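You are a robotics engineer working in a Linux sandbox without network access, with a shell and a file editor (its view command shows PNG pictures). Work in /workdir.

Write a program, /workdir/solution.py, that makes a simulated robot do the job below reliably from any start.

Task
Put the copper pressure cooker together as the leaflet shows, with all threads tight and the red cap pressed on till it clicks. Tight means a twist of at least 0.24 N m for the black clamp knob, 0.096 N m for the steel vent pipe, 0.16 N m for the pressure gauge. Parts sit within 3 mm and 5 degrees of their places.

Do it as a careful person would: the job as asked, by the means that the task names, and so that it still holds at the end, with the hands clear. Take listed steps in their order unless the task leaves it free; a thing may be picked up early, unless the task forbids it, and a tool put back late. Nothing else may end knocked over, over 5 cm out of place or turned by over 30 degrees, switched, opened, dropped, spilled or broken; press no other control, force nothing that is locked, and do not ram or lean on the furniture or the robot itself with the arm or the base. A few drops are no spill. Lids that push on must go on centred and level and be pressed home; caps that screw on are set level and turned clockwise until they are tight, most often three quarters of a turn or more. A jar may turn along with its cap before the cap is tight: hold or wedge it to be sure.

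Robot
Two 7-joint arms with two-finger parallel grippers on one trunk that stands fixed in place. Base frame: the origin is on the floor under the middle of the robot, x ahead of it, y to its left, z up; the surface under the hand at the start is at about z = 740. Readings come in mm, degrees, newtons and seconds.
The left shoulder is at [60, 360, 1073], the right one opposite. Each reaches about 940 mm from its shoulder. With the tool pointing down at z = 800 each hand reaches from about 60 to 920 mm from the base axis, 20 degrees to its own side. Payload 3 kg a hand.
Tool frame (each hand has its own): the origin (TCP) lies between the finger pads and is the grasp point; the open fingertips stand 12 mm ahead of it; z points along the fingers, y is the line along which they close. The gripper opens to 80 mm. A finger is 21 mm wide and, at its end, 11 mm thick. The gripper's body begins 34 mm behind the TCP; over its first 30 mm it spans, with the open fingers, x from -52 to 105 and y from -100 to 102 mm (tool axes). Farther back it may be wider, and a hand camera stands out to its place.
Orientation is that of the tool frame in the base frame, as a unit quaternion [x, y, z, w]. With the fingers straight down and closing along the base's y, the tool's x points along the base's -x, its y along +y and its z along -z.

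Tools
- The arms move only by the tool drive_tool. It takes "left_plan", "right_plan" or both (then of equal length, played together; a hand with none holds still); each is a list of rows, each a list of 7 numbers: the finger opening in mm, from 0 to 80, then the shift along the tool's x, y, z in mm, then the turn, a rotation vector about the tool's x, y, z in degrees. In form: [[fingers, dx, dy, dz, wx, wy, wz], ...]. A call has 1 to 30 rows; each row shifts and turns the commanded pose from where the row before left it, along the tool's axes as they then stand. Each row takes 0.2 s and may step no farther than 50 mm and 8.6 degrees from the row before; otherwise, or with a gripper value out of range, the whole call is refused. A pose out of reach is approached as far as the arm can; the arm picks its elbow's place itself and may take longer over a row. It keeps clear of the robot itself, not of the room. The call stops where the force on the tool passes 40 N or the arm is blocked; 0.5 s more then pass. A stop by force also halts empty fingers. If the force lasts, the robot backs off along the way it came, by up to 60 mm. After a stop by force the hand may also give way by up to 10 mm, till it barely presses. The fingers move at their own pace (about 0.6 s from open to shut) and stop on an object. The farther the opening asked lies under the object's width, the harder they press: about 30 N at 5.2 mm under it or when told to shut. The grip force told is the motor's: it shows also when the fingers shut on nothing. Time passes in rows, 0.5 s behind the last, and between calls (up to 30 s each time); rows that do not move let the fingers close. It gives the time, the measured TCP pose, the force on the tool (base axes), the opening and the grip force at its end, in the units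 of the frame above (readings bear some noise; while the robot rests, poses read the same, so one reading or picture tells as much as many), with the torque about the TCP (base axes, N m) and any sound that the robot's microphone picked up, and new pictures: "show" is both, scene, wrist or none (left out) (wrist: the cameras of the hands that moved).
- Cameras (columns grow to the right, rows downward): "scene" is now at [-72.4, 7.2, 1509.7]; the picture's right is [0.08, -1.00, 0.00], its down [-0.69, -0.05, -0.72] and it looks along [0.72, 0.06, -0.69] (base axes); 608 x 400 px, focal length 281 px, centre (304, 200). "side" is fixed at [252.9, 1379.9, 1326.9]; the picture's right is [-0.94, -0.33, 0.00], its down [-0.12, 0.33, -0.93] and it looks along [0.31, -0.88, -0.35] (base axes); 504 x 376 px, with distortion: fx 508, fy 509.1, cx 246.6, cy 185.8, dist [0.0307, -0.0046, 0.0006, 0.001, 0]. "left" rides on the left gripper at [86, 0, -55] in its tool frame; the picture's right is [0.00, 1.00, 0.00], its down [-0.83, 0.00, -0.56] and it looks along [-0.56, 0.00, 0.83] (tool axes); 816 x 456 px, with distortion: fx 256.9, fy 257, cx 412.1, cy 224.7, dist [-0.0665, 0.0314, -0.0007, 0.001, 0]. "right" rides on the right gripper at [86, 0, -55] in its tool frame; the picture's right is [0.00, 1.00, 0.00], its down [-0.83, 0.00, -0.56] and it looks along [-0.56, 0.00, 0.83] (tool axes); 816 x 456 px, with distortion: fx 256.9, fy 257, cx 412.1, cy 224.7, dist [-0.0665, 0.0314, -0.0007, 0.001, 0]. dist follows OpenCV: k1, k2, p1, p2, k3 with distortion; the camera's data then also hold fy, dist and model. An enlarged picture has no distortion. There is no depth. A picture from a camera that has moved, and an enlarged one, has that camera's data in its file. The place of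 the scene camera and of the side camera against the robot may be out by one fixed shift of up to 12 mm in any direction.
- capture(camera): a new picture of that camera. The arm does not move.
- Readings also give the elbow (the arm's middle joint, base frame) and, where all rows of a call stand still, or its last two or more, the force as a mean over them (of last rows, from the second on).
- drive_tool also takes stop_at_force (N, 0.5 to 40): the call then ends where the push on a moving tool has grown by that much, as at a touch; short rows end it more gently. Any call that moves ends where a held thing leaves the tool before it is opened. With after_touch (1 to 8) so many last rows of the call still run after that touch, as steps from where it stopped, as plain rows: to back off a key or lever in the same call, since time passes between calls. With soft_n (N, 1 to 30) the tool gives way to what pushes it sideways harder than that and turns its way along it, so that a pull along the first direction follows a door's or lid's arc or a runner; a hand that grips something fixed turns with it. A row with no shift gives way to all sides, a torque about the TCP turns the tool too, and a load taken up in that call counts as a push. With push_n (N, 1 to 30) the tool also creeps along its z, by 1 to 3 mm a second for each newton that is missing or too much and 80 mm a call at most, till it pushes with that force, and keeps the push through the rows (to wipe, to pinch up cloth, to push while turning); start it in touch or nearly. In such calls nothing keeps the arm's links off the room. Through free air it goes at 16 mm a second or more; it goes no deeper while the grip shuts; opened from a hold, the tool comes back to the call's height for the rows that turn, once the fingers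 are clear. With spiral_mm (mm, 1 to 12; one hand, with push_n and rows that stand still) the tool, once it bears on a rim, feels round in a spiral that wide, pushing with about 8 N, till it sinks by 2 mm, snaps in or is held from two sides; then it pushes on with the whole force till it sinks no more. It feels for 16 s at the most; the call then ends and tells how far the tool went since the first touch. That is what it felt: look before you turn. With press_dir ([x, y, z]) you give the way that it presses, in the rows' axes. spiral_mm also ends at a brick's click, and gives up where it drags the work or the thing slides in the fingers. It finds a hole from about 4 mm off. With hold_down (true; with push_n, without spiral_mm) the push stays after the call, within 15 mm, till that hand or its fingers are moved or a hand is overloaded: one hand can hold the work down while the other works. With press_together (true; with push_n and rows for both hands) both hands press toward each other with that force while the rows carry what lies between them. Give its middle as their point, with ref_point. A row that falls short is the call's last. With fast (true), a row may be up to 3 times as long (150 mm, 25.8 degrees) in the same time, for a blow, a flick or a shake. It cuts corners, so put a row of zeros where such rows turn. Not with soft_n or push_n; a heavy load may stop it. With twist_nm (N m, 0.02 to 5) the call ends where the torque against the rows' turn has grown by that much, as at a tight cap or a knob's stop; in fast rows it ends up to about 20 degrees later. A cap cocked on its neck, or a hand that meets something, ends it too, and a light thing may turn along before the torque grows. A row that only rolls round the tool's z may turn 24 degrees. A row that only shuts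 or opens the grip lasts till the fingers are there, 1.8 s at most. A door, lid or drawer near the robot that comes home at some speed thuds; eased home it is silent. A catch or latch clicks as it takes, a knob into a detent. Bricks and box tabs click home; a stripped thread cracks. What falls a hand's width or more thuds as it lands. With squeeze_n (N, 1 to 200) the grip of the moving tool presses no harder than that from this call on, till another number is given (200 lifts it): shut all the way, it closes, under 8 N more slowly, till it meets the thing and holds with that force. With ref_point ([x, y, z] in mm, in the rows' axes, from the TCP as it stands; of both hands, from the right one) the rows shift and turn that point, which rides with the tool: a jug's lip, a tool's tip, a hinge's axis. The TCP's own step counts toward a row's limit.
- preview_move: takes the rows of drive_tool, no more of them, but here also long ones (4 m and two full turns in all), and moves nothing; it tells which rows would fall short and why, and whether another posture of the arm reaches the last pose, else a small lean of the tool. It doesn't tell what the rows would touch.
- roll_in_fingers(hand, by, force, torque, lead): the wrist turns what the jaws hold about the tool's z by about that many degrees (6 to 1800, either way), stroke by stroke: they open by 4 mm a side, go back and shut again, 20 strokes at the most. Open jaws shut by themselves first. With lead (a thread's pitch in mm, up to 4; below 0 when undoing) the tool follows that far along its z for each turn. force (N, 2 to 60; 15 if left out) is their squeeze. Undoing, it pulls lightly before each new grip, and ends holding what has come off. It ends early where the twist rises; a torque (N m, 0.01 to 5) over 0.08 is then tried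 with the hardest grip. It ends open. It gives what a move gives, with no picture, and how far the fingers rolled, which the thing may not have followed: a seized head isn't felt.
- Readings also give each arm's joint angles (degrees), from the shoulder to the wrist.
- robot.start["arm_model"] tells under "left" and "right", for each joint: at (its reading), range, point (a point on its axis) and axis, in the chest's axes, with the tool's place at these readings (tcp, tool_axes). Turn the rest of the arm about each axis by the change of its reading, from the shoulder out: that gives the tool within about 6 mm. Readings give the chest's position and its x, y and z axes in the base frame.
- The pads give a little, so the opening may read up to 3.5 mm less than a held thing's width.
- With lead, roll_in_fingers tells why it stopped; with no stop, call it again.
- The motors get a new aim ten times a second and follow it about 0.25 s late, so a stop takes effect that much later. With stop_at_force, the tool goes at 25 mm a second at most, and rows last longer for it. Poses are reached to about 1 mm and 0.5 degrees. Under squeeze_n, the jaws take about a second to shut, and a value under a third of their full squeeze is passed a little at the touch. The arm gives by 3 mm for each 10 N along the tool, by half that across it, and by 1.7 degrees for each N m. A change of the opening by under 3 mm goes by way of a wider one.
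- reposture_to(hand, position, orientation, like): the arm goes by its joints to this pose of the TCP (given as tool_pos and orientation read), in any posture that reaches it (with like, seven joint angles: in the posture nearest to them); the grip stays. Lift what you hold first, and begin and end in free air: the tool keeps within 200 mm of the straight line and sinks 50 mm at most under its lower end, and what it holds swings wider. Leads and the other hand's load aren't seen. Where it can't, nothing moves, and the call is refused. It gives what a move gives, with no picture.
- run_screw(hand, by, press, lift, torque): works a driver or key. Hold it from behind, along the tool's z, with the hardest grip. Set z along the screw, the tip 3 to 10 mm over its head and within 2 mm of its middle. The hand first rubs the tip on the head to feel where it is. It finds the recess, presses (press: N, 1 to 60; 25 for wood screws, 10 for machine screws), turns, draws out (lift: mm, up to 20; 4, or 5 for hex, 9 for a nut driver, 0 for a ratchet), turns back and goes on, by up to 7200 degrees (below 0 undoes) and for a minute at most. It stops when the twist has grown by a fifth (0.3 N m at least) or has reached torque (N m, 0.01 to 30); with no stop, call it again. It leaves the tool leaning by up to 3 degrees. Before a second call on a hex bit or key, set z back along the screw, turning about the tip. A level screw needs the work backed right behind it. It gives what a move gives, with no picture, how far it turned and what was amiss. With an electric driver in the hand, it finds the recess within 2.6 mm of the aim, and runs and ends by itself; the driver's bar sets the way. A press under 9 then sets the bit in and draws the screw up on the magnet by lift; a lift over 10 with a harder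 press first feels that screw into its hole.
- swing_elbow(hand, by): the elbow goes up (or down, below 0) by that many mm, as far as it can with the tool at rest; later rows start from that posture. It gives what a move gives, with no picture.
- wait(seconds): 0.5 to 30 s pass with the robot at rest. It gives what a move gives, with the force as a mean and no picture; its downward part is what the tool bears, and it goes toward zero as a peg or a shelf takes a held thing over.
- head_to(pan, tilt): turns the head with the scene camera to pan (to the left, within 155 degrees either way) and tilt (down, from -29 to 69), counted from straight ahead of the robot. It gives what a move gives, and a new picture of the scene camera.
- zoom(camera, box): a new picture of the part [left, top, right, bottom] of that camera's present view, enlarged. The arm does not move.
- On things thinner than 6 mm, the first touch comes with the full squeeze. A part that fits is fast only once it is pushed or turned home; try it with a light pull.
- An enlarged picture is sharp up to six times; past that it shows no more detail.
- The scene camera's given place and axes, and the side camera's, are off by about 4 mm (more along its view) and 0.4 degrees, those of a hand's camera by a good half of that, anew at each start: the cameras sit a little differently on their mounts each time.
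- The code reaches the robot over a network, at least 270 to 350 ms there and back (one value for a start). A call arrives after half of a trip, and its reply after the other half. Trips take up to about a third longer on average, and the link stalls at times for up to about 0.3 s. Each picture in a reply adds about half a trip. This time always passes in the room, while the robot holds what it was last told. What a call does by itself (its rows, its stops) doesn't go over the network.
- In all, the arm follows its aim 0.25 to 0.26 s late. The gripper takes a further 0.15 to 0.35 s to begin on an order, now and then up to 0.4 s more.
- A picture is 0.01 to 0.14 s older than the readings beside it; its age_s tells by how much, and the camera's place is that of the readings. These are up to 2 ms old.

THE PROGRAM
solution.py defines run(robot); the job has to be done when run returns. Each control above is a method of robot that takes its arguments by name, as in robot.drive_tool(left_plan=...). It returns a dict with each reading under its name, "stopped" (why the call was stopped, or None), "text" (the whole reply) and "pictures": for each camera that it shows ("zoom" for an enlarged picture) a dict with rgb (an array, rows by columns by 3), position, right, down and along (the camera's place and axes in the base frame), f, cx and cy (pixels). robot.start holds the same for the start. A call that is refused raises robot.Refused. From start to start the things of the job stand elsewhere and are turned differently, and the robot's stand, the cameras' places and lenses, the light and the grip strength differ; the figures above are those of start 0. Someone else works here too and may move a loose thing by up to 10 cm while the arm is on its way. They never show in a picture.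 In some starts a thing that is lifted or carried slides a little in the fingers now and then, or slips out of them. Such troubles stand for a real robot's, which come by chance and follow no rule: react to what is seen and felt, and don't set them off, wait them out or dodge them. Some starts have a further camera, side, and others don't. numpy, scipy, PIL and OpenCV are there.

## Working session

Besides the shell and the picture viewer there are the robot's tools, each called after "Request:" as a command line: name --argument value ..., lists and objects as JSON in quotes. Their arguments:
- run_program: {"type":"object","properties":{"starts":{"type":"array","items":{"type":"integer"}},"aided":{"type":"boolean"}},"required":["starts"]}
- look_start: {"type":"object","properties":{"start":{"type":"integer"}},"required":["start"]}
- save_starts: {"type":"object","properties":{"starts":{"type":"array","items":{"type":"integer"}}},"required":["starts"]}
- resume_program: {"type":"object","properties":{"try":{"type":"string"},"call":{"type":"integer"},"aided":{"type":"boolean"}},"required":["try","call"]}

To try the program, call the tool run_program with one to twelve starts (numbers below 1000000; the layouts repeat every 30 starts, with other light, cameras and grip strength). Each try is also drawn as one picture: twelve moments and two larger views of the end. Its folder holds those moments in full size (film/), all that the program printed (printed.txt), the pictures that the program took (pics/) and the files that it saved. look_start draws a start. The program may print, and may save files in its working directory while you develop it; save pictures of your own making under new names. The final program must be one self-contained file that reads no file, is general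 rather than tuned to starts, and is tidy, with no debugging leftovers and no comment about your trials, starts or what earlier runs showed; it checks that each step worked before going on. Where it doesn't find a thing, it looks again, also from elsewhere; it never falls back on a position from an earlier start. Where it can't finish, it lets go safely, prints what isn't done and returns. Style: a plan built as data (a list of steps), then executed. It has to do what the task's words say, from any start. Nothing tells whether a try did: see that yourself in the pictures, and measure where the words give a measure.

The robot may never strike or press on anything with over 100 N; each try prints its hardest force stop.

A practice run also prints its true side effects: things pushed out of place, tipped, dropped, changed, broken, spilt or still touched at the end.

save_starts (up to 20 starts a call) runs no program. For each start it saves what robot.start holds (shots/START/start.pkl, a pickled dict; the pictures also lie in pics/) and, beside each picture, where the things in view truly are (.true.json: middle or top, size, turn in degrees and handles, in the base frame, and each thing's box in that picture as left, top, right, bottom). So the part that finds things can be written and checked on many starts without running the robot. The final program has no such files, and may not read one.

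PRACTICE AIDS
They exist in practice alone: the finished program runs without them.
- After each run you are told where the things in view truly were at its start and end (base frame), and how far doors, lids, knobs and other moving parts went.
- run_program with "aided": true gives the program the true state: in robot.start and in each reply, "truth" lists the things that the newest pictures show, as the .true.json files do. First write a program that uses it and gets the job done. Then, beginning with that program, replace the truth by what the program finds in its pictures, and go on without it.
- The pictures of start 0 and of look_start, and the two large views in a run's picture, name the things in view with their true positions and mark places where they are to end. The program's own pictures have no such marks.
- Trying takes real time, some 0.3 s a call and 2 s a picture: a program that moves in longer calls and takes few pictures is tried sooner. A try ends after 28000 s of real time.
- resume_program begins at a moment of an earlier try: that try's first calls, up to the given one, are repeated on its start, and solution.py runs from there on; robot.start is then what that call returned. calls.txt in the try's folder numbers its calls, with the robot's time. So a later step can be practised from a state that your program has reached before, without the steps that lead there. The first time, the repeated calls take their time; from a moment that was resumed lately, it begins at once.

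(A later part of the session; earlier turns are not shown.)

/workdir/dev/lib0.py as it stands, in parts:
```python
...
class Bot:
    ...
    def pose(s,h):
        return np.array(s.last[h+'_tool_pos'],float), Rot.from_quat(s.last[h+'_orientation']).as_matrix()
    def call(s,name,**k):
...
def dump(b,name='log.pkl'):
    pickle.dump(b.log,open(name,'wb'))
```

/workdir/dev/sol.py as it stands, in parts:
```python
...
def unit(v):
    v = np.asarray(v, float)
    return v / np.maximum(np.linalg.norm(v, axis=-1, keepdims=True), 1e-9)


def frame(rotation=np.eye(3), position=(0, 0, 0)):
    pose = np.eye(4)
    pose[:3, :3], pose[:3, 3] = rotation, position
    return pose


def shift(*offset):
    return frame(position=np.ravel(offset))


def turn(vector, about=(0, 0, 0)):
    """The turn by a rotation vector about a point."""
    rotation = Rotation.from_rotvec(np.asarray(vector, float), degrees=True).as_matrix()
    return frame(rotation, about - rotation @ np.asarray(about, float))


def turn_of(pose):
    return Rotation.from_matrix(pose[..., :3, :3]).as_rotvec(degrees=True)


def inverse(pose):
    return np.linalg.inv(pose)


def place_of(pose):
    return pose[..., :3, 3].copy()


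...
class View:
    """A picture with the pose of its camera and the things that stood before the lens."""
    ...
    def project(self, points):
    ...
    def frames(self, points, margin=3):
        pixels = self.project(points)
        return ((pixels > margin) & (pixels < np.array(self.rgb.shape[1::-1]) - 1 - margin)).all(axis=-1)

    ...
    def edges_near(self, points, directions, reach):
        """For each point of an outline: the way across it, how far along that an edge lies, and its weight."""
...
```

```bash
cd /workdir && cat src/c_vision.py src/d_arm.py dev/util.py dev/e4.py dev/build.sh
```

```text
# ---------------------------------------------------------------------------------------------
# Pictures, and fitting shapes to their edges
# ---------------------------------------------------------------------------------------------

class View:
    """A picture with the pose of its camera and the things that stood before the lens."""

    def __init__(self, picture, camera, blinds=()):
        self.rgb, self.camera, self.blinds = picture["rgb"], camera, list(blinds)
        self.eye = place_of(camera)
        self.focal = np.array([picture["f"], picture.get("fy", picture["f"])])
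        self.centre = np.array([picture["cx"], picture["cy"]]) - 0.5
        self.distortion = picture.get("dist", np.zeros(5))
        self.blurs = {}

    def project(self, points):
        local = (points - self.eye) @ self.camera[:3, :3]
        x, y = np.moveaxis((local[..., :2] / local[..., 2:].clip(1e-3)).clip(-3, 3), -1, 0)
        k1, k2, p1, p2, k3 = self.distortion
        square = x * x + y * y
        gain = 1 + square * (k1 + square * (k2 + square * k3))
        bent = np.stack([x * gain + 2 * p1 * x * y + p2 * (square + 2 * x * x),
                         y * gain + 2 * p2 * x * y + p1 * (square + 2 * y * y)], axis=-1)
        return bent * self.focal + self.centre

    def pixel_size(self, points):
        return ((points - self.eye) @ axis_of(self.camera)).clip(1e-3) / self.focal[0]

    def frames(self, points, margin=3):
        pixels = self.project(points)
        return ((pixels > margin) & (pixels < np.array(self.rgb.shape[1::-1]) - 1 - margin)).all(axis=-1)

    def sees(self, points, others=()):
        seen = self.frames(points)
        for shape, pose in (*self.blinds, *others):
            if seen.any():
                back = inverse(pose)
                seen[seen] = ~shape.hides(carry(back, points[seen]), carry(back, self.eye))
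        return seen

    def tones(self, blur):
        """The picture as log brightness and two log colour ratios, which shade changes little."""
        blur = 2 ** (np.round(2 * np.log2(max(blur, 0.7))) / 2)
        if blur not in self.blurs:
            red, green, blue = np.moveaxis(np.log(self.rgb.astype(np.float32) + 20), -1, 0)
            tones = np.stack([(red + green + blue) / 3, 2 * (red - green), 2 * (green - blue)], axis=-1)
            self.blurs[blur] = cv2.GaussianBlur(tones, (0, 0), blur)
        return self.blurs[blur]

    def sample(self, image, points):
        pixels = self.project(points).astype(np.float32)
        flat = pixels.reshape(-1, 2)
        flat = np.resize(flat, (-(-len(flat) // 1024), 1024, 2))
        values = cv2.remap(image, flat, None, cv2.INTER_LINEAR, borderMode=cv2.BORDER_REPLICATE)
        return values.reshape(-1, *image.shape[2:])[:pixels.size // 2].reshape(*pixels.shape[:-1], *image.shape[2:])

    def edges_near(self, points, directions, reach):
        """For each point of an outline: the way across it, how far along that an edge lies, and its weight."""
        across = unit(np.cross(points - self.eye, directions))
        pixel = self.pixel_size(points)
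        step = np.maximum(reach / 8, 0.45 * pixel)
        steps = np.arange(-9, 10)
        probes = (points[:, None, None] + (step[:, None] * steps)[..., None, None] * across[:, None, None]
                  + (step[:, None] * [-2, 0, 2])[:, None, :, None] * directions[:, None, None])
        profile = self.sample(self.tones(0.8 * np.median(step / pixel)), probes).mean(axis=2)
        slope = np.linalg.norm(profile[:, 2:] - profile[:, :-2], axis=-1)
        before, peak, after = slope[:, :-2], slope[:, 1:-1], slope[:, 2:]
        weight = peak ** 2 / (peak ** 2 + 0.06 ** 2)
        merit = ((peak > before) & (peak >= after)) * np.sqrt(peak) * weight * np.exp(-(steps[2:-2] / 7.0) ** 2)
        best = (np.arange(len(points)), merit.argmax(axis=1))
        fraction = 0.5 * (after - before)[best] / np.maximum((2 * peak - before - after)[best], 1e-6)
        return across, (steps[2:-2][best[1]] + fraction.clip(-0.5, 0.5)) * step, weight[best] * (merit[best] > 0)

    def outline(self, shape, pose, others=(), spacing=None):
        """The points of a shape's edges that this picture shows, with their directions."""
        spacing = spacing or max(shape.size / 45, 2 * self.pixel_size(carry(pose, shape.middle)))
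        points, directions, normals = shape.outline(carry(inverse(pose), self.eye), spacing)
        seen = self.sees(carry(pose, points + 0.3 * normals), others)
        return carry(pose, points[seen]), directions[seen] @ pose[:3, :3].T


def align(outline, views, pose, centre, leeway, reaches):
    """Moves a pose till its outline lies on the views' edges.

    The leeway tells by how much the first guess may be off, along and about the base axes; each reach
    is one round that looks so far for edges. Gives the pose and the share of the outline that has an edge.
    """
    stiffness = 1 / np.array(leeway, float) ** 2
    total, support = np.zeros(6), 0.0
    for reach in reaches:
        rows, offsets, weights, blurs = [], [], [], []
        for view in views:
            points, directions = outline(view, pose)
            if len(points) > 5:
                across, offset, weight = view.edges_near(points, directions, reach)
                rows.append(np.c_[across, np.radians(np.cross(points - centre, across))])
                offsets.append(offset)
                weights.append(weight)
                blurs.append(np.hypot(0.12, 0.5 * view.pixel_size(points)))
        if not rows:
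            return pose, 0.0
        rows, offsets, weights, blurs = map(np.concatenate, (rows, offsets, weights, blurs))
        change = np.zeros(6)
        for width in (0.7, 0.5, 0.35, 0.25, 0.25):
            scale = np.maximum(blurs, width * reach)
            trust = weights / (1 + ((offsets - rows @ change) / scale) ** 2) ** 2 / (4 * scale ** 2)
            change = np.linalg.solve(rows.T @ (trust[:, None] * rows) + np.diag(stiffness),
                                     rows.T @ (trust * offsets) - stiffness * total)
        support = float(np.mean(weights * (np.abs(offsets - rows @ change) < 2.2 * blurs)))
        pose = shift(change[:3]) @ turn(change[3:], centre) @ pose
        centre, total = centre + change[:3], total + change
    return pose, support


def reaches_from(first):
    return [*np.geomspace(first, 0.6, int(np.ceil(np.log(max(first, 0.7) / 0.6) / np.log(1.45))) + 1), 0.6]


def fit(shape, pose, views, leeway, reach=3.0, others=()):
    """The pose of a shape that suits the views best, and the share of its outline that they confirm."""
    return align(lambda view, now: view.outline(shape, now, others), views, pose,
                 carry(pose, shape.middle), leeway, reaches_from(reach))


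# ---------------------------------------------------------------------------------------------
# Arms
# ---------------------------------------------------------------------------------------------

OPEN, SHUT = 80.0, 0.0
ROWS_PER_CALL = 30


class Kinematics:
    """The joint model of one arm, for many poses at a time."""

    def __init__(self, model, chest):
        self.rest = np.array(model["at"], float)
        self.axes = unit(model["axis"]) @ chest[:3, :3].T
        self.points = carry(chest, model["point"])
        self.tool = chest @ frame(np.array(model["tool_axes"]).T, model["tcp"])
        self.limits = np.array(model["range"], float)
        self.shoulder = self.points[0]
        self.sense = np.sign(self.axes[0][2])
        self.rest_yaw = heading(-self.tool[:3, 0])
        self.rest_heading = heading(place_of(self.tool) - self.shoulder)

    def forward(self, joints):
        """Tool poses, and the axes and places of the joints."""
        pose = np.tile(np.eye(4), (len(joints), 1, 1))
        axes, points = [], []
        for axis, point, change in zip(self.axes, self.points, (joints - self.rest).T):
            axes.append(pose[:, :3, :3] @ axis)
            points.append(carry(pose, point))
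            link = np.tile(np.eye(4), (len(joints), 1, 1))
            link[:, :3, :3] = Rotation.from_rotvec(np.outer(change, axis), degrees=True).as_matrix()
            link[:, :3, 3] = point - link[:, :3, :3] @ point
            pose = pose @ link
        return pose @ self.tool, np.stack(axes, 1), np.stack(points, 1)

    def solve(self, poses):
        """Elbow-up joint angles for these poses, and by how many degrees each stays within range."""
        poses = np.reshape(poses, (-1, 4, 4))
        out = heading(place_of(poses) - 200 * axis_of(poses) - self.shoulder)
        joints = np.tile([0.0, 35, 0, 95, 0, 50, 0], (len(poses), 1))
        joints[:, 0] = self.sense * out
        middle = self.limits[6].mean()
        joints[:, 6] = middle + wrap(self.sense * (out - self.twist(poses)) - middle)
        for _ in range(25):
            now, axes, points = self.forward(joints)
            miss = np.concatenate([(place_of(poses) - place_of(now)) / 200,
                                   np.radians(turn_of(poses @ inverse(now))),
                                   -0.02 * np.radians(joints[:, 2:3])], axis=1)
            jacobian = np.zeros((len(poses), 7, 7))
            jacobian[:, :3] = np.cross(axes, place_of(now)[:, None] - points).transpose(0, 2, 1) / 200
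            jacobian[:, 3:6] = axes.transpose(0, 2, 1)
            jacobian[:, 6, 2] = 0.02
            normal = jacobian.transpose(0, 2, 1) @ jacobian + 2e-3 * np.eye(7)
            step = np.degrees(np.linalg.solve(normal, jacobian.transpose(0, 2, 1) @ miss[..., None])[..., 0])
            joints += step * np.minimum(1, 20 / np.abs(step).max(axis=1, keepdims=True).clip(1e-9))
            joints[:, 3] = np.maximum(joints[:, 3], 30)
        joints[:, 6] = middle + wrap(joints[:, 6] - middle)
        slack = np.minimum(joints - self.limits[:, 0], self.limits[:, 1] - joints)
        slack[:, 3] = np.minimum(slack[:, 3], joints[:, 3] - 33)
        slack[:, 2], slack[:, 4] = 55 - np.abs(joints[:, 2]), 90 - np.abs(joints[:, 4])
        reached = np.abs(miss[:, :6]).max(axis=1) < 0.005
        return joints, np.where(reached, slack.min(axis=1), -90.0)

    @staticmethod
    def twist(poses):
        """The yaw of a hand once its lean is taken out."""
        quaternion = Rotation.from_matrix((poses @ FINGERS_DOWN)[..., :3, :3]).as_quat()
        return wrap(2 * np.degrees(np.arctan2(quaternion[..., 2], quaternion[..., 3])))


class Link:
    """The robot's controls, with its newest readings kept at hand."""

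    def __init__(self, robot):
        self.robot, self.readings = robot, dict(robot.start)

    def call(self, control, **arguments):
        try:
            reply = getattr(self.robot, control)(**arguments)
        except self.robot.Refused as refusal:
            raise Trouble(f"{control} was refused: {refusal}") from None
        self.readings.update({key: value for key, value in reply.items() if key in self.readings})
        return reply


class Arm:
    """One arm with its gripper."""

    def __init__(self, link, name):
        self.link, self.name = link, name
        start = link.readings
        chest = frame(np.array(start["chest axes"]).T, start["chest position"])
        self.kinematics = Kinematics(start["arm_model"][name], chest)
        self.side = np.sign(self.kinematics.shoulder[1])
        self.opening = OPEN
        self.aim = self.pose

    def reading(self, what):
        return np.array(self.link.readings[f"{self.name}_{what}"], float)

    @property
    def pose(self):
        return frame(Rotation.from_quat(self.reading("orientation")).as_matrix(), self.reading("tool_pos"))

    @property
    def width(self):
        return float(self.reading("grip_width"))

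    @property
    def force(self):
        return self.reading("ft_force")

    def slack(self, poses):
        return self.kinematics.solve(poses)[1]

    def command(self, control, **arguments):
        """A control that moves the arm by itself."""
        reply = self.link.call(control, hand=self.name, **arguments)
        self.aim = self.pose
        return reply

    def follow(self, poses, **options):
        """Drives through the poses, one row each, and gives the last reply."""
        for first in range(0, len(poses), ROWS_PER_CALL):
            rows = []
            for pose in poses[first:first + ROWS_PER_CALL]:
                step = inverse(self.aim) @ pose
                rows.append([float(v) for v in (self.opening, *place_of(step), *turn_of(step))])
                self.aim = pose
            reply = self.link.call("drive_tool", **{f"{self.name}_plan": rows}, **options)
            lag = inverse(self.aim) @ self.pose
            if (reply["stopped"] or "push_n" in options or "soft_n" in options
                    or np.linalg.norm(place_of(lag)) > 4 or np.linalg.norm(turn_of(lag)) > 1.5):
                self.aim = self.pose
            if reply["stopped"]:
                break
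        return reply

    def line(self, target, step=35.0, start=None):
        """Poses along the straight way to the target."""
        start = self.aim if start is None else start
        way, spin = place_of(target) - place_of(start), turn_of(target @ inverse(start))
        count = int(np.ceil(max(np.linalg.norm(way) / step, np.linalg.norm(spin) / 8, 1)))
        return [shift(way * t) @ turn(spin * t, place_of(start)) @ start for t in np.arange(1, count + 1) / count]

    def arc(self, start, target, step=40.0):
        """Poses along a straight way on which the hand turns round the side that its last joint allows."""
        kinematics = self.kinematics
        ends = np.array([start, target])
        joints, _ = kinematics.solve(ends)
        twists = kinematics.twist(ends)
        expected = kinematics.sense * (np.diff(joints[:, 0]) - np.diff(joints[:, 6]))[0]
        spin = expected + wrap(twists[1] - twists[0] - expected)
        leans = [turn_of(swing(-Z, axis_of(end))) for end in ends]
        way = place_of(target) - place_of(start)
        angle = np.hypot(spin, np.linalg.norm(leans[1] - leans[0])) + 0.2 * np.linalg.norm(leans[1] - leans[0])
        count = int(np.ceil(max(np.linalg.norm(way) / step, angle / 7.5, 1)))
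        return [shift(place_of(start) + way * t) @ turn(leans[0] * (1 - t) + leans[1] * t)
                @ turn(Z * (twists[0] + spin * t)) @ FINGERS_DOWN for t in np.arange(1, count + 1) / count]

    def move(self, target, step=35.0, **options):
        return self.follow(self.line(target, step) + [target], **options)

    def hold_still(self, rows=2, **options):
        return self.follow([self.aim] * rows, **options)

# ---- dev helpers
import pickle, time, sys
np.set_printoptions(precision=2, suppress=True, linewidth=220)
LOG=[]
def say(arm,tag,r=None):
    e=inverse(arm.aim)@arm.pose
    print(f"t={arm.link.readings['time_s']} {tag}: {arm.name} p={place_of(arm.pose)} lag={place_of(arm.pose)-place_of(arm.aim)} F={arm.force} T={arm.reading('wrist_torque')} w={arm.width} gf={arm.reading('grip_force')} q={arm.reading('joint angles').round()}"+(f" stop={r['stopped']} extra={[l for l in r['text'].splitlines() if not l.startswith(('left_','right_','time_s','chest','head'))]}" if r else ''))
def run(robot):
    link=Link(robot); arms=[Arm(link,h) for h in ('left','right')]
    pot=np.array([t['centre'] for t in robot.start['truth'] if 'pot' in t['name']][0])
    def go(a,T):
        a.follow(a.arc(a.aim,T)+[T,T])
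    def snap(a,tag,box=None):
        r=link.call('capture',camera=a.name) if box is None else link.call('zoom',camera=a.name,box=box)
        LOG.append(dict(hand=a.name,tag=tag,pose=a.pose,width=a.width,pic=r['pictures'][a.name if box is None else 'zoom'],keys=list(r)))
    try:
        for a in arms: go(a,hand_pose((430,a.side*520,1020)))
        for a in arms:
            s=a.side
            for x,y,yaw,lean in ((620,330,0,-12),(760,330,0,0),(740,110,0,0),(620,110,0,-12)):
                T=hand_pose((x,pot[1]+s*y,1000),yaw,lean)
                while a.slack(T)[0]<10: T=shift(unit((a.kinematics.shoulder-place_of(T))*[1,1,0])*10)@T
                go(a,T); snap(a,'survey')
            c=np.array([650,pot[1]+s*400,930])
            for T in (hand_pose(c),hand_pose(c,-70*s),hand_pose(c,-150*s),hand_pose(c,60*s),hand_pose(c-[0,0,30],0,-25),hand_pose(c+[60,0,0],0,20),turn(X*25,c)@hand_pose(c),turn(X*-25,c)@hand_pose(c)):
                go(a,T); snap(a,'cal')
            go(a,hand_pose(c+[-60,0,-40],0,-20))
            for w in (80,40,0):
                a.opening=w; a.hold_still(6); 
                snap(a,'finger',[252,240,572,419] if w>50 else [322,280,502,381] if w else [344,290,480,366])
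                if w==80:
                    snap(a,'fingerL',[220,285,356,361]); snap(a,'fingerR',[468,285,604,361])
            a.opening=80
            go(a,hand_pose((430,a.side*520,1020)))
    finally:
        pickle.dump(dict(log=LOG,start={k:v for k,v in robot.start.items()}),open('log.pkl','wb'))
#!/bin/bash
# build.sh [experiment.py]: solution.py from src, with an experiment appended if given
cd /workdir; cat src/*.py > dev/sol.py; cat src/*.py "$@" > solution.py; python3 -m py_compile solution.py
```

View /workdir/start0/pics/000_scene.png

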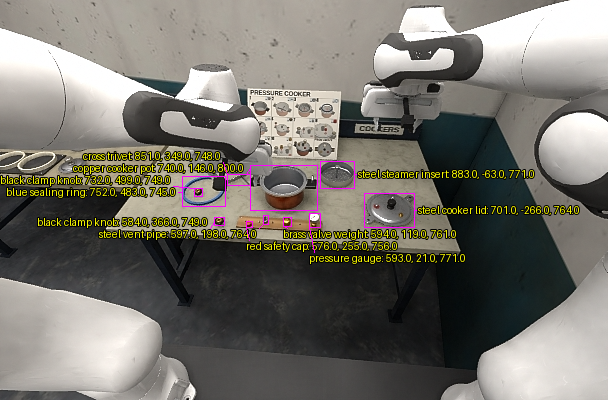

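```bash
cd /workdir && cat dev/cal3.py dev/meas.py dev/lm.py dev/mont.py; ls runs; ls runs/006_start0; ls runs/004_start0/pics | head -100
```

```text
import sys,pickle; sys.path.insert(0,'/workdir/dev')
from sol import *
import cal0
np.set_printoptions(precision=2, suppress=True, linewidth=200)
NOM=frame(Rotation.from_euler('xyz',[-34.2,0,90],degrees=True).as_matrix(),[85.6,0,-54.4])
def told(pic):
    return frame(Rotation.from_matrix(np.array([pic['right'],pic['down'],pic['along']]).T).as_matrix(),pic['position'])@inverse(NOM)
def tools(E):
    d=np.median([np.r_[turn_of(e['pose']@inverse(told(e['pic']))),place_of(e['pose'])-place_of(told(e['pic']))] for e in E],0)
    for e in E:
        t=told(e['pic']); e['tool']=shift(d[3:])@turn(d[:3],place_of(t))@t
    return d
if __name__=='__main__':
  out={}
  for s in (0,1,2,3,4,17):
    D=pickle.load(open(f'/workdir/runs/006_start{s}/log.pkl','rb'))
    for h in ('left','right'):
        E=[e for e in D['log'] if e['hand']==h]; d=tools(E)
        V=[]
        for e in E:
            if e['tag'] in('cal','survey'):
                v=cal0.View(e['pic']); C=e['tool']@NOM; v.R0=C[:3,:3]; v.p0=C[:3,3]; V.append(v)
        print(s,h,d)
        x=cal0.calibrate(V,E[4]['pose'][:2,3]+[20,-40 if h=='left' else 60])
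        out[s,h]=NOM@frame(turn(x[3:6])[:3,:3],x[:3])
  pickle.dump(out,open('/workdir/dev/mounts.pkl','wb'))
import pickle, numpy as np, cv2
from scipy.spatial.transform import Rotation as Rot
from scipy.ndimage import map_coordinates
from cal0 import View
np.set_printoptions(precision=2, suppress=True, linewidth=200)
N=Rot.from_euler('xyz',[-34.2,0,90],degrees=True).as_matrix()
L=pickle.load(open('../runs/005_start0/log.pkl','rb'))
W=Rot.from_rotvec([0.12,0.048,0.042],degrees=True).as_matrix()
FIX={'left':np.array([1.5,0.35,-2.95,0.06,0.07,0.055]),'right':np.array([1.5,-1.2,-2.72,-0.03,-0.09,0.11])}
def view(i):
    h,pose,pic,_=L[i]; v=View(pic); v.R0=W@v.R0; v.set(FIX[h]); 
    if h=='right': v.p=v.p-[0,0,0.6]
    v.lab=cv2.GaussianBlur(cv2.cvtColor(v.rgb.astype(np.float32)/255,cv2.COLOR_RGB2LAB),(0,0),1.0)
    v.gx=cv2.Sobel(v.lab,cv2.CV_32F,1,0)/8; v.gy=cv2.Sobel(v.lab,cv2.CV_32F,0,1)/8
    return v
def evidence(views,c,rs,zs,n=90):
    ph=np.linspace(0,2*np.pi,n,endpoint=False); rad=np.c_[np.cos(ph),np.sin(ph),0*ph]; tan=np.c_[-np.sin(ph),np.cos(ph),0*ph]
    S=np.zeros((len(zs),len(rs))); C=S.copy()
    for v in views:
        P=np.array(c,float)+rs[None,:,None,None]*rad+zs[:,None,None,None]*np.array([0,0,1.])
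        uv=v.project(P); t=v.project(P+0.2*tan)-uv; t/=np.linalg.norm(t,axis=-1,keepdims=True)+1e-9
        ok=(uv[...,0]>1)&(uv[...,0]<814)&(uv[...,1]>1)&(uv[...,1]<450)
        m=uv.reshape(len(zs),-1,2).astype(np.float32)
        gx=cv2.remap(v.gx,m,None,cv2.INTER_LINEAR).reshape(*ok.shape,3); gy=cv2.remap(v.gy,m,None,cv2.INTER_LINEAR).reshape(*ok.shape,3)
        g=np.linalg.norm(gx*t[...,1:]-gy*t[...,:1],axis=-1); a=np.linalg.norm(gx*t[...,:1]+gy*t[...,1:],axis=-1)
        g=np.maximum(g-2*a,0); S+=(g/(g+2)*ok).sum(-1); C+=ok.sum(-1)
    return S/np.maximum(C,20)
def plot(E,rs,zs,title,sc):
    im=cv2.applyColorMap((np.clip(E/E.max(),0,1)**1.5*255).astype(np.uint8)[::-1],cv2.COLORMAP_INFERNO)
    im=cv2.resize(im,None,fx=sc,fy=sc,interpolation=cv2.INTER_LINEAR)
    im=cv2.copyMakeBorder(im,18,20,34,5,cv2.BORDER_CONSTANT)
    st=5 if rs[-1]-rs[0]<60 else 10
    for r in np.arange(np.ceil(rs[0]/st)*st,rs[-1],st):
        x=int(34+((r-rs[0])/(rs[1]-rs[0])+.5)*sc); cv2.putText(im,'%d'%r,(x-8,im.shape[0]-3),0,0.4,(255,255,255)); im[18:-20:4,x]=200
    for z in np.arange(np.ceil(zs[0]/st)*st,zs[-1],st):
        y=int(18+((zs[-1]-z)/(zs[1]-zs[0])+.5)*sc); cv2.putText(im,'%d'%z,(2,y+4),0,0.4,(255,255,255)); im[y,34::4]=200
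    cv2.putText(im,title,(36,13),0,0.45,(255,255,255)); return im
def side(ims,out):
    H=max(i.shape[0] for i in ims); cv2.imwrite(out,np.hstack([cv2.copyMakeBorder(i,0,H-i.shape[0],0,0,cv2.BORDER_CONSTANT) for i in ims]))
def centre(views,c,circ,span=3):
    from scipy.optimize import minimize
    f=lambda d:-sum(evidence(views,np.array(c)+[d[0],d[1],0],np.array([r]),np.array([z]))[0,0] for r,z in circ)
    g=[(f((a,b)),a,b) for a in np.arange(-span,span+.1,.4) for b in np.arange(-span,span+.1,.4)]
    r=minimize(f,min(g)[1:],method='Nelder-Mead'); return np.array(c)+[*r.x,0],r.fun
if __name__=='__main__':
    ims=[]
    V=[view(i) for i in (23,24,28,29,30,31,32,33,34,35,36,38,39)]
    rs=np.arange(65,96,.2); zs=np.arange(70,100,.2); ims.append(plot(evidence(V,[740,146,740],rs,zs),rs,zs,'pot top',3))
    rs=np.arange(60,85,.2); zs=np.arange(-5,20,.2); ims.append(plot(evidence(V,[740,146,740],rs,zs),rs,zs,'pot bottom',3))
    V=[view(i) for i in range(0,18)]
    rs=np.arange(70,92,.2); zs=np.arange(-5,20,.2); ims.append(plot(evidence(V,[752,483,740],rs,zs),rs,zs,'ring',3))
    side(ims,'../v/m.png'); ims=[]
    V=[view(i) for i in (72,73,74,75,34,35)]
    rs=np.arange(55,80,.2); zs=np.arange(-5,45,.2); ims.append(plot(evidence(V,[883,-63,740],rs,zs),rs,zs,'insert',2))
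    V=[view(i) for i in list(range(45,60,2))+list(range(60,72))]
    rs=np.arange(60,95,.2); zs=np.arange(-5,25,.2); ims.append(plot(evidence(V,[701,-266,740],rs,zs),rs,zs,'lid',3))
    rs=np.arange(3,22,.2); zs=np.arange(10,55,.2); ims.append(plot(evidence(V,[701,-266,740],rs,zs),rs,zs,'lid knob',2))
    side(ims,'../v/m2.png')
import sys, pickle, cv2, numpy as np
# lm.py log out cols scale idx...
L=pickle.load(open(sys.argv[1],'rb')); out,cols,sc=sys.argv[2],int(sys.argv[3]),float(sys.argv[4])
ims=[]
for i in map(int,sys.argv[5:]):
    im=cv2.resize(L[i][2]['rgb'][...,::-1],None,fx=sc,fy=sc,interpolation=cv2.INTER_AREA); cv2.putText(im,str(i),(3,16),0,0.6,(0,255,255),2); ims.append(im)
while len(ims)%cols: ims.append(ims[0]*0)
cv2.imwrite(out,np.vstack([np.hstack(ims[i:i+cols]) for i in range(0,len(ims),cols)]))
import sys, cv2, numpy as np
# usage: mont.py out cols scale files...
out, cols, sc = sys.argv[1], int(sys.argv[2]), float(sys.argv[3])
ims=[]
for f in sys.argv[4:]:
    im=cv2.imread(f); im=cv2.resize(im,None,fx=sc,fy=sc,interpolation=cv2.INTER_AREA if sc<1 else cv2.INTER_CUBIC)
    cv2.putText(im,'/'.join(f.split('/')[-3:]).replace('/pics','')[-34:],(3,14),0,0.45,(0,255,255),1); ims.append(im)
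H=max(i.shape[0] for i in ims); W=max(i.shape[1] for i in ims)
rows=(len(ims)+cols-1)//cols
g=np.zeros((rows*H,cols*W,3),np.uint8)
for k,im in enumerate(ims): g[(k//cols)*H:(k//cols)*H+im.shape[0],(k%cols)*W:(k%cols)*W+im.shape[1]]=im
cv2.imwrite(out,g)
002_start0
003_start0
004_start0
005_start0
006_start0
006_start1
006_start17
006_start2
006_start3
006_start4
calls.txt
film
film.png
log.pkl
pics
printed.txt
solution.py
000_left.json
000_left.png
000_right.json
000_right.png
000_scene.json
000_scene.png
000_side.json
000_side.png
022_right.json
022_right.png
023_zoom.json
023_zoom.png
024_side.json
024_side.png
025_zoom.json
025_zoom.png
029_right.json
029_right.png
030_zoom.json
030_zoom.png
031_side.json
031_side.png
032_zoom.json
032_zoom.png
036_right.json
036_right.png
037_zoom.json
037_zoom.png
038_left.json
038_left.png
039_zoom.json
039_zoom.png
046_left.json
046_left.png
047_zoom.json
047_zoom.png
051_left.json
051_left.png
052_zoom.json
052_zoom.png
055_left.json
055_left.png
056_zoom.json
056_zoom.png
060_left.json
060_left.png
061_zoom.json
061_zoom.png
064_left.json
064_left.png
```

```bash
cd /workdir && cat > dev/data.py <<'EOF'
import sys,pickle; sys.path.insert(0,'/workdir/dev')
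from sol import *
np.set_printoptions(precision=2, suppress=True, linewidth=200)
NOM=frame(Rotation.from_euler('xyz',[-34.2,0,90],degrees=True).as_matrix(),[85.6,0,-54.4])
MOUNTS=pickle.load(open('/workdir/dev/mounts.pkl','rb'))
def told(pic):
    return frame(Rotation.from_matrix(np.array([pic['right'],pic['down'],pic['along']]).T).as_matrix(),pic['position'])@inverse(NOM)
def tools(E):
    d=np.median([np.r_[turn_of(e['pose']@inverse(told(e['pic']))),place_of(e['pose'])-place_of(told(e['pic']))] for e in E],0)
    for e in E:
        t=told(e['pic']); e['tool']=shift(d[3:])@turn(d[:3],place_of(t))@t
    return d
def load6(s):
    D=pickle.load(open(f'/workdir/runs/006_start{s}/log.pkl','rb'))
    for h in ('left','right'): tools([e for e in D['log'] if e['hand']==h])
    return D
def grid(ims,cols,out,sc=1):
    ims=[cv2.resize(i,None,fx=sc,fy=sc,interpolation=cv2.INTER_AREA if sc<1 else cv2.INTER_CUBIC) if sc!=1 else i for i in ims]
    H=max(i.shape[0] for i in ims); W=max(i.shape[1] for i in ims); rows=-(-len(ims)//cols)
    g=np.zeros((rows*H,cols*W,3),np.uint8)
    for k,im in enumerate(ims): g[(k//cols)*H:(k//cols)*H+im.shape[0],(k%cols)*W:(k%cols)*W+im.shape[1]]=im
    cv2.imwrite(out,g[...,::-1])
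def dots(im,px,col=(0,255,0),r=1):
    for p in px:
        if np.abs(p).max()<5000: cv2.circle(im,tuple(np.round(p*16).astype(int)),int(r*16),col,-1,cv2.LINE_AA,4)
    return im
EOF
cd dev && python3 -c "
from data import *
D=load6(0)
E=[e for e in D['log'] if e['hand']=='left' and e['tag'].startswith('finger')]
for e in E: print(e['tag'],e['width'],{k:v for k,v in e['pic'].items() if k!='rgb'})
grid([e['pic']['rgb'] for e in E]+[D['log'][0]['pic']['rgb']],2,'../v/m.png')
for k,m in MOUNTS.items(): d=inverse(NOM)@m; print(k,place_of(m)-place_of(NOM),turn_of(d))
"
```

```text
finger 79.8 {'position': array([528.8, 546.9, 971.7]), 'right': array([ 0.,  1., -0.]), 'down': array([0.97, 0.  , 0.25]), 'along': array([ 0.25, -0.  , -0.97]), 'f': 622.8, 'cx': 409.4, 'cy': -37.3, 'age_s': 0.05}
fingerL 79.8 {'position': array([528.8, 546.9, 971.7]), 'right': array([ 0.,  1., -0.]), 'down': array([0.97, 0.  , 0.25]), 'along': array([ 0.25, -0.  , -0.97]), 'f': 1438.8, 'cx': 1125.4, 'cy': -340.5, 'age_s': 0.051}
fingerR 79.8 {'position': array([528.8, 546.9, 971.7]), 'right': array([ 0.,  1., -0.]), 'down': array([0.97, 0.  , 0.25]), 'along': array([ 0.25, -0.  , -0.97]), 'f': 1444.8, 'cx': -307.9, 'cy': -341.3, 'age_s': 0.046}
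finger 39.8 {'position': array([528.8, 546.9, 971.7]), 'right': array([ 0.,  1., -0.]), 'down': array([0.97, 0.  , 0.25]), 'along': array([ 0.25, -0.  , -0.97]), 'f': 1105.1, 'cx': 409.1, 'cy': -238.9, 'age_s': 0.026}
finger 0.0 {'position': array([528.8, 546.9, 971.7]), 'right': array([ 0.,  1., -0.]), 'down': array([0.97, 0.  , 0.25]), 'along': array([ 0.25, -0.  , -0.97]), 'f': 1471.4, 'cx': 409.2, 'cy': -375.8, 'age_s': 0.048}
(0, 'left') [ 1.7   1.69 -2.38] [-0.04  0.07  0.06]
(0, 'right') [ 2.43  1.75 -0.85] [-0.08 -0.13  0.11]
(1, 'left') [-1.34 -0.21  0.16] [ 0.08  0.04 -0.07]
(1, 'right') [-0.1  -1.16  3.28] [-0.09 -0.03  0.26]
(2, 'left') [-0.01  1.09  0.26] [ 0.12 -0.04  0.11]
(2, 'right') [ 0.21 -2.8   1.55] [-0.03 -0.03  0.07]
(3, 'left') [-1.67  2.61  3.65] [ 0.19 -0.14 -0.17]
(3, 'right') [ 5.11 -0.66 -7.45] [-0.04 -0.14  0.1 ]
(4, 'left') [ 0.07 -0.11 -1.55] [ 0.27 -0.02  0.06]
(4, 'right') [-2.43  0.59 -2.  ] [0.16 0.34 0.2 ]
(17, 'left') [ 1.38  2.07 -2.33] [-0.15 -0.06 -0.17]
(17, 'right') [ 0.57  0.63 -2.87] [ 0.13 -0.   -0.21]
```

View /workdir/v/m.png

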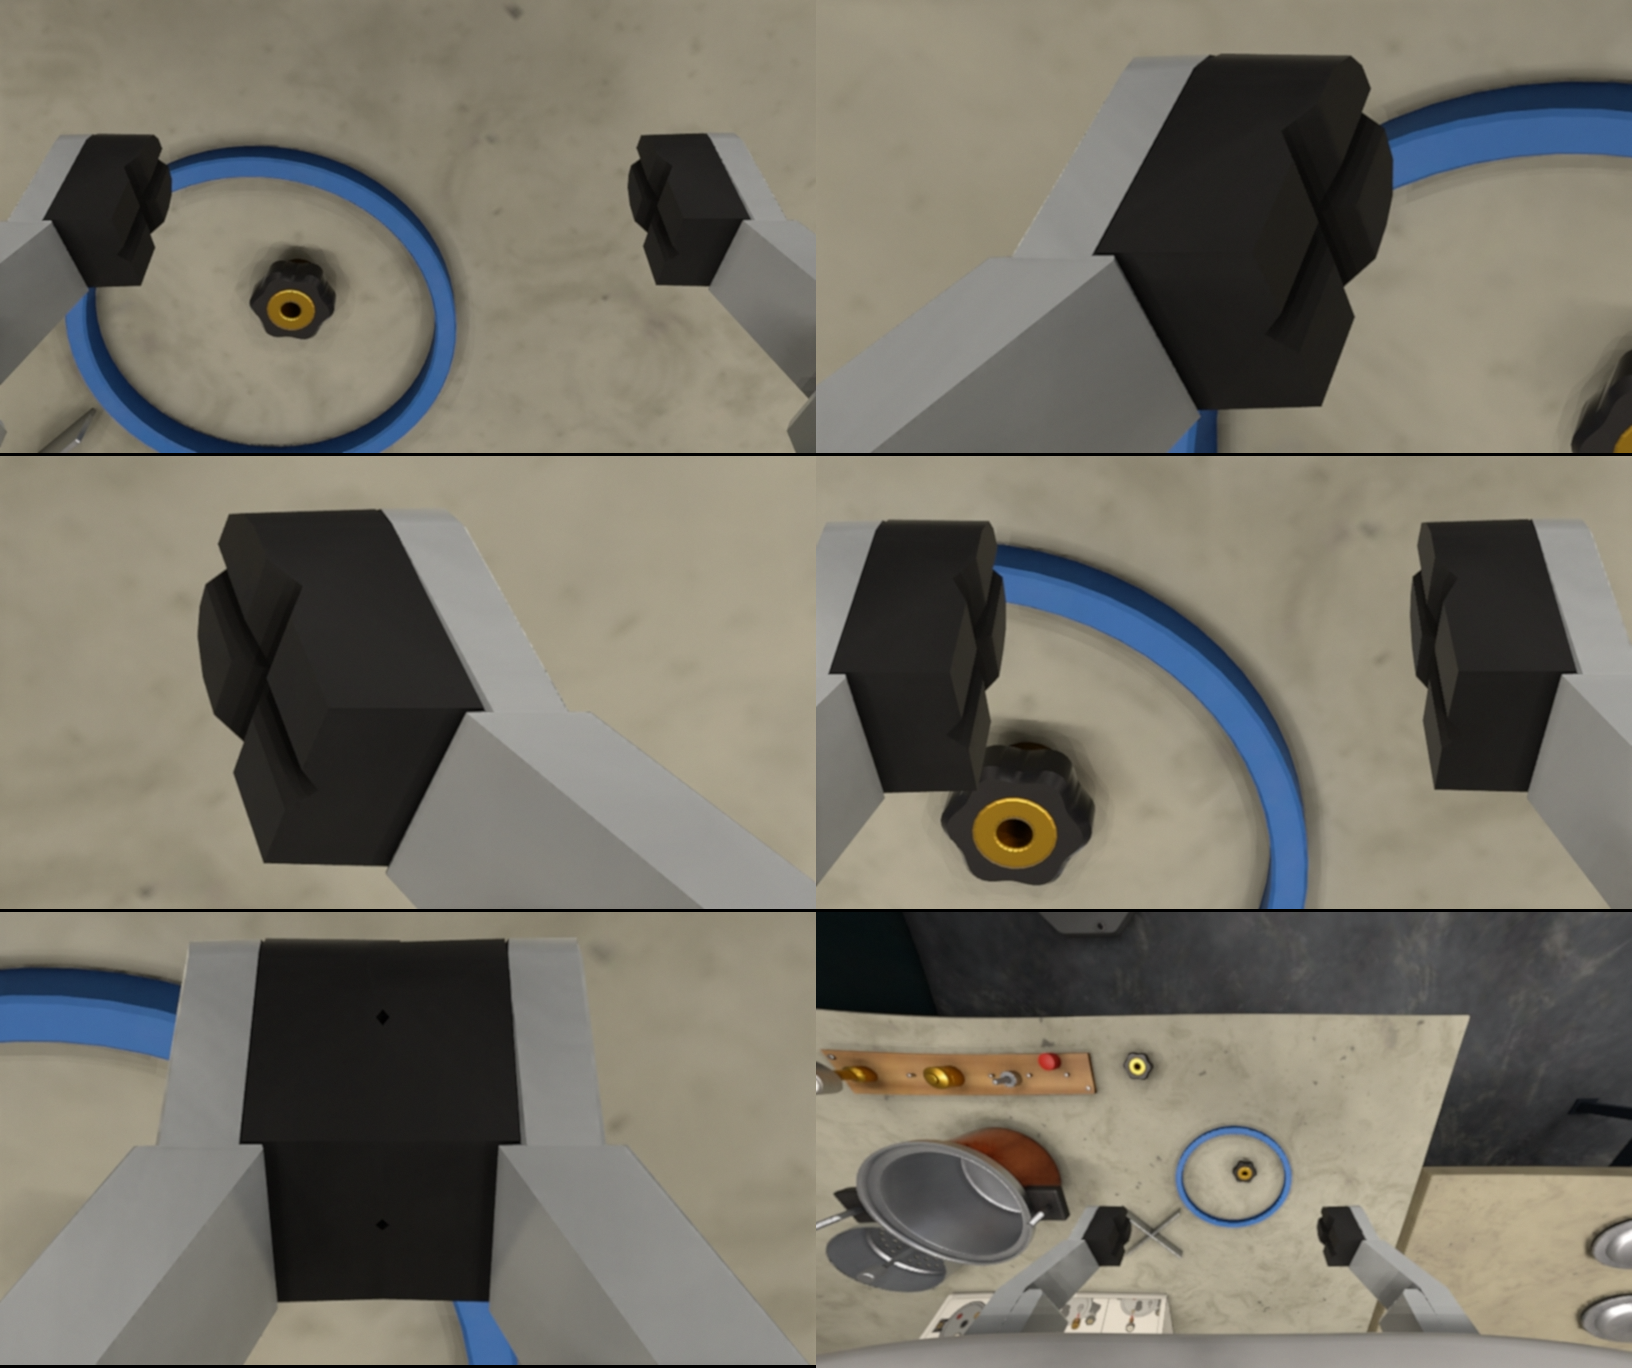

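```bash
cd /workdir/dev && cat > fing.py <<'EOF'
from data import *
from scipy.optimize import least_squares
D=load6(0)
E={(e['tag'],round(e['width']/10)):e for e in D['log'] if e['hand']=='left' and e['tag'].startswith('finger')}
M=MOUNTS[0,'left']
obs={-1:{('fingerL',8):dict(A=(384,60),B=(278,254),C=(298,257),D=(384,409),E=(506,405),F=(399,54),G=(534,56),H=(316,62),I=(198,256),J=(170,257),K=(492,252)),
     ('finger',4):dict(A=(64,70),B=(13,217),C=(30,219),D=(69,337),E=(159,335),F=(72,64),G=(170,65),H=(10,68)),
     ('finger',0):dict(A=(261,33),B=(240,231),C=(263,234),D=(278,390),E=(383,387),F=(266,27),G=(383,29),H=(190,33),I=(158,234),J=(134,234),K=(383,230))},
 1:{('fingerR',8):dict(A=(388,60),B=(485,254),C=(467,256),D=(388,410),E=(264,406),F=(381,53),G=(230,58),H=(462,62),I=(567,255),J=(590,256),K=(328,252)),
     ('finger',4):dict(A=(718,68),B=(761,217),C=(746,219),D=(712,336),E=(619,333),F=(715,63),G=(608,66),H=(770,68)),
     ('finger',0):dict(A=(507,31),B=(520,231),C=(499,233),D=(489,390),E=(383,387),F=(504,27),G=(383,29),H=(577,30),I=(604,233),J=(626,233),K=(383,230))}}
P={}
for s in (-1,1):
  for n in 'ABCDEFGHIJK':
    def f(p):
        return np.concatenate([View(E[k]['pic'],M).project(p+[0,s*E[k]['width']/2,0])-o[n] for k,o in obs[s].items() if n in o])
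    r=least_squares(f,[0,0,0.]); P[s,n]=r.x; print(s,n,r.x,r.fun.round(0))
pickle.dump(P,open('fpts.pkl','wb'))
EOF
python3 fing.py
```

```text
-1 A [10.95 -7.99  7.75] [-2.  1.  4. -1. -2.  0.]
-1 B [11.16 -8.03 -6.7 ] [-2. -0.  6.  0. -2.  0.]
-1 C [11.3  -6.67 -6.97] [-2. -0.  5.  0. -2. -0.]
-1 D [-5.75 -6.69 -6.78] [-2.  0.  5. -0. -2.  0.]
-1 E [-8.59  0.01 -5.04] [-1.  1.  2. -1. -1. -0.]
-1 F [ 9.99 -7.82  9.1 ] [-1.  0.  4. -0. -1. -0.]
-1 G [ 7.07 -0.04 11.41] [-1. -0.  2.  0. -1. -0.]
-1 H [ 10.75 -12.69   7.91] [-2. -1.  5.  1. -2.  1.]
-1 I [ 11.01 -12.6   -6.75] [ 0.  0. -0. -0.]
-1 J [ 11.49 -13.88  -7.09] [-0. -0.  0.  0.]
-1 K [ 1.95  0.11 -0.55] [ 0.  0. -0. -0.]
1 A [11.2   8.32  7.58] [ 2. -1. -5. -1.  2.  2.]
1 B [11.17  8.25 -6.76] [ 2. -0. -6. -0.  2.  0.]
1 C [11.36  7.03 -7.01] [ 2. -0. -6. -1.  2.  1.]
1 D [-5.36  6.98 -7.02] [ 2. -0. -6. -0.  2.  0.]
1 E [-8.27  0.1  -5.21] [ 0.  0. -1.  0.  0. -0.]
1 F [11.    8.18  8.23] [ 2.  0. -6.  0.  2. -0.]
1 G [ 6.42  0.07 11.83] [ 1. -1. -3. -0.  1.  1.]
1 H [11.85 12.74  7.  ] [ 1. -3. -3. -0.  1.  3.]
1 I [11.05 12.94 -6.77] [ 0.  0. -0. -0.]
1 J [11.19 14.17 -6.89] [-0. -0.  0.  0.]
1 K [ 8.65  0.24 -4.97] [ 0.  0. -0. -0.]
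```

```bash
cd /workdir/dev && cat > fing2.py <<'EOF'
from data import *
np.set_printoptions(precision=4)
for s in range(20):
    st=pickle.load(open(f'../shots/{s}/start.pkl','rb'))
    o=[]
    for h in ('left','right'):
        T=frame(Rotation.from_quat(st[h+'_orientation']).as_matrix(),st[h+'_tool_pos']); p=st['pictures'][h]
        d=inverse(T)@told(p); o+=[place_of(d).round(1),turn_of(d).round(2),p['f'],p['rgb'].shape]
    if s<20: print(s,*o, list(st['pictures']))
print(p['right'],p['position'])
np.set_printoptions(precision=2)
LINES={'AB':[(8.75,8.2,-4.5),(8.75,8.2,8.5)],'CD':[(8,6.9,-5.1),(-8,6.9,-5.1)],'DE':[(-8.75,0.7,-5.1),(-8.75,6,-5.1)],'FG':[(6,1,12.4),(6,7.3,12.4)],'HI':[(8.75,13,-4.5),(8.75,13,8.5)]}
L={(s,n):np.array(v,float)*[1,s,1] for s in(-1,1) for n,v in LINES.items()}
S=[]
for s in (0,1,2,3,4,17):
    D=load6(s)
    for h in ('left','right'):
        S.append((s,h,{e['tag']:e for e in D['log'] if e['hand']==h and e['width']>70}))
t=np.linspace(0,1,12)[:,None]
for it,reach in enumerate((1.2,0.8,0.6,0.5)):
  for (sd,n),ends in L.items():
    offs=[];A=[]
    for s,h,E in S:
        e=E['fingerL' if sd<0 else 'fingerR']; v=View(e['pic'],MOUNTS[s,h])
        pts=ends[0]*(1-t)+ends[1]*t+[0,sd*40,0]
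        a,o,w=v.edges_near(pts,np.tile(unit(ends[1]-ends[0]),(12,1)),reach); offs.append(np.where(v.frames(pts),o,np.nan)); A.append(a)
    offs=np.array(offs); m=np.nanmedian(offs,1); rel=np.nanmedian(offs-m[:,None],0); sl=np.polyfit(t[:,0],rel,1)
    a=np.mean(A,0); c=np.nanmean(m) if it==3 else np.nanmedian(m)
    ends[0]+=a[0]*(c+sl[1]); ends[1]+=a[-1]*(c+sl[0]+sl[1])
    if it==3: print(sd,n,ends.round(2).tolist(),m)
print([e['fingerL']['width'] for s,h,e in S])
pickle.dump(L,open('flines.pkl','wb'))
EOF
python3 fing2.py
```

```text
0 [ 0.  -0.4  0.1] [ 0.12 -0.09  0.06] 256.9 (456, 816, 3) [-1.  -0.7 -0.6] [ 0.13 -0.07  0.06] 256.9 (456, 816, 3) ['scene', 'right', 'left', 'side']
1 [ 0.1 -0.2  0.8] [ 0.04  0.06 -0.04] 256.9 (456, 816, 3) [-0.2  1.5 -0.4] [ 0.04  0.07 -0.05] 256.9 (456, 816, 3) ['scene', 'right', 'left', 'side']
2 [-0.3  0.1  0.1] [-0.03 -0.06  0.04] 256.9 (456, 816, 3) [ 0.6  1.2 -0.8] [-0.03 -0.04  0.04] 256.9 (456, 816, 3) ['scene', 'right', 'left', 'side']
3 [-0.1 -0.3  0.4] [0.05 0.01 0.07] 256.9 (456, 816, 3) [-0.9 -1.1  0. ] [0.05 0.02 0.05] 256.9 (456, 816, 3) ['scene', 'right', 'left', 'side']
4 [-0. -0.  0.] [-0.03 -0.04 -0.02] 256.9 (456, 816, 3) [-0.1 -0.7 -0.1] [-0.02 -0.05 -0.02] 256.9 (456, 816, 3) ['scene', 'right', 'left', 'side']
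5 [-0.  -0.   0.3] [-0.04 -0.01 -0.01] 256.9 (456, 816, 3) [-1.1 -0.1 -0.5] [-0.04  0.03 -0.01] 256.9 (456, 816, 3) ['scene', 'right', 'left', 'side']
6 [ 0.1 -0.   0.4] [-0.03 -0.03  0.03] 256.9 (456, 816, 3) [ 0.7 -1.1 -0.4] [-0.03 -0.03  0.03] 256.9 (456, 816, 3) ['scene', 'right', 'left', 'side']
7 [-0.2  0.   0.4] [0.07 0.02 0.01] 256.9 (456, 816, 3) [-0.9  0.6 -0.4] [ 0.04  0.04 -0.02] 256.9 (456, 816, 3) ['scene', 'right', 'left', 'side']
8 [-0.1  0.1  0.5] [-0.02  0.   -0.01] 256.9 (456, 816, 3) [ 1.2  0.6 -0.6] [-0.03  0.01 -0.02] 256.9 (456, 816, 3) ['scene', 'right', 'left', 'side']
9 [-0.1  0.2  0.3] [-0.04  0.   -0.05] 256.9 (456, 816, 3) [ 0.5  1.2 -0.4] [-0.03 -0.01 -0.02] 256.9 (456, 816, 3) ['scene', 'right', 'left', 'side']
10 [0.1 0.1 0.7] [ 0.09 -0.08 -0.01] 256.9 (456, 816, 3) [ 0.8  0.5 -0.7] [ 0.09 -0.07 -0.01] 256.9 (456, 816, 3) ['scene', 'right', 'left', 'side']
11 [ 0.  -0.3 -0.3] [-0.06 -0.09  0.12] 256.9 (456, 816, 3) [-1.3 -0.2 -0.6] [-0.06 -0.1   0.15] 256.9 (456, 816, 3) ['scene', 'right', 'left', 'side']
12 [-0.2  0.   0.2] [ 0.01 -0.04  0.04] 256.9 (456, 816, 3) [-0.   1.  -0.5] [ 0.01 -0.03  0.03] 256.9 (456, 816, 3) ['scene', 'right', 'left', 'side']
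13 [-0.  -0.1  0.4] [ 0.07 -0.01  0.  ] 256.9 (456, 816, 3) [ 1.3 -0.4 -0.6] [0.05 0.02 0.02] 256.9 (456, 816, 3) ['scene', 'right', 'left', 'side']
14 [0.  0.3 0.2] [ 0.02  0.01 -0.07] 256.9 (456, 816, 3) [ 1.4  0.3 -0.5] [-0.    0.01 -0.06] 256.9 (456, 816, 3) ['scene', 'right', 'left', 'side']
15 [ 0.2 -0.1  0.3] [-0.05 -0.02  0.01] 256.9 (456, 816, 3) [-1.  -0.1 -0.6] [-0.05 -0.01  0.  ] 256.9 (456, 816, 3) ['scene', 'right', 'left', 'side']
16 [0.2 0.4 0.7] [ 0.12 -0.04 -0.05] 256.9 (456, 816, 3) [ 1.  -0.5 -0.6] [ 0.13 -0.06 -0.04] 256.9 (456, 816, 3) ['scene', 'right', 'left', 'side']
17 [-0.1  0.2  0.1] [ 0.04 -0.02 -0.07] 256.9 (456, 816, 3) [ 0.6 -0.4 -0.3] [ 0.05 -0.05 -0.07] 256.9 (456, 816, 3) ['scene', 'right', 'left', 'side']
18 [ 0.1 -0.1  0.3] [-0.07  0.02  0.04] 256.9 (456, 816, 3) [-0.8 -0.2 -0.6] [-0.08  0.02  0.03] 256.9 (456, 816, 3) ['scene', 'right', 'left', 'side']
19 [0.2 0.  0.4] [-0.02  0.02 -0.02] 256.9 (456, 816, 3) [ 0.6 -1.1 -0.4] [-0.02  0.03 -0.01] 256.9 (456, 816, 3) ['scene', 'right', 'left', 'side']
[-0.0002  1.      0.0004] [ 463.8 -201.3 1102.2]
-1 AB [[9.31, -9.09, -4.5], [9.29, -9.06, 8.5]] [ 0.    0.22 -0.05 -0.12  0.19 -0.06  0.04 -0.36  0.    0.07 -0.08  0.08]
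-1 CD [[8.0, -7.73, -5.89], [-8.0, -7.73, -5.89]] [-0.12 -0.12  0.17  0.25 -0.07  0.24 -0.01 -0.09 -0.08  0.39  0.07  0.01]
-1 DE [[-8.77, -0.7, -5.15], [-8.84, -6.0, -5.26]] [ 0.15  0.02 -0.14   nan -0.12   nan   nan  0.09  0.12 -0.4   0.    0.03]
-1 FG [[5.8, -1.0, 12.16], [5.89, -7.3, 12.27]] [ 0.24 -0.02 -0.03 -0.15  0.03 -0.16  0.05 -0.3   0.2  -0.42  0.12  0.04]
-1 HI [[9.34, -13.85, -4.5], [9.27, -13.75, 8.5]] [-0.01  0.11 -0.03 -0.22  0.24 -0.13  0.01  0.08 -0.01  0.04 -0.06  0.02]
1 AB [[9.32, 9.11, -4.5], [9.31, 9.1, 8.5]] [-0.    0.11 -0.19  0.    0.04 -0.04  0.05  0.24 -0.13 -0.37 -0.14 -0.01]
1 CD [[8.0, 7.79, -5.94], [-8.0, 7.8, -5.94]] [ 0.09  0.01  0.05 -0.02 -0.11 -0.04 -0.04 -0.23  0.18 -0.01  0.1   0.13]
1 DE [[-8.78, 0.7, -5.15], [-8.84, 6.0, -5.27]] [-0.16 -0.07  0.1    nan  0.05   nan   nan -0.   -0.13  0.44 -0.   -0.1 ]
1 FG [[5.8, 1.0, 12.17], [5.89, 7.3, 12.28]] [-0.13 -0.15  0.11 -0.02  0.09  0.01  0.04  0.19 -0.11  0.31 -0.01 -0.23]
1 HI [[9.38, 13.92, -4.5], [9.3, 13.81, 8.5]] [ 0.18  0.15 -0.09  0.03  0.14 -0.03  0.2   0.29 -0.03 -0.38 -0.04 -0.03]
[79.8, 80.0, 80.0, 80.0, 79.8, 79.9, 80.0, 79.8, 80.1, 80.2, 80.1, 80.1]/workdir/dev/fing2.py:27: RuntimeWarning: All-NaN slice encountered
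  offs=np.array(offs); m=np.nanmedian(offs,1); rel=np.nanmedian(offs-m[:,None],0); sl=np.polyfit(t[:,0],rel,1)
```

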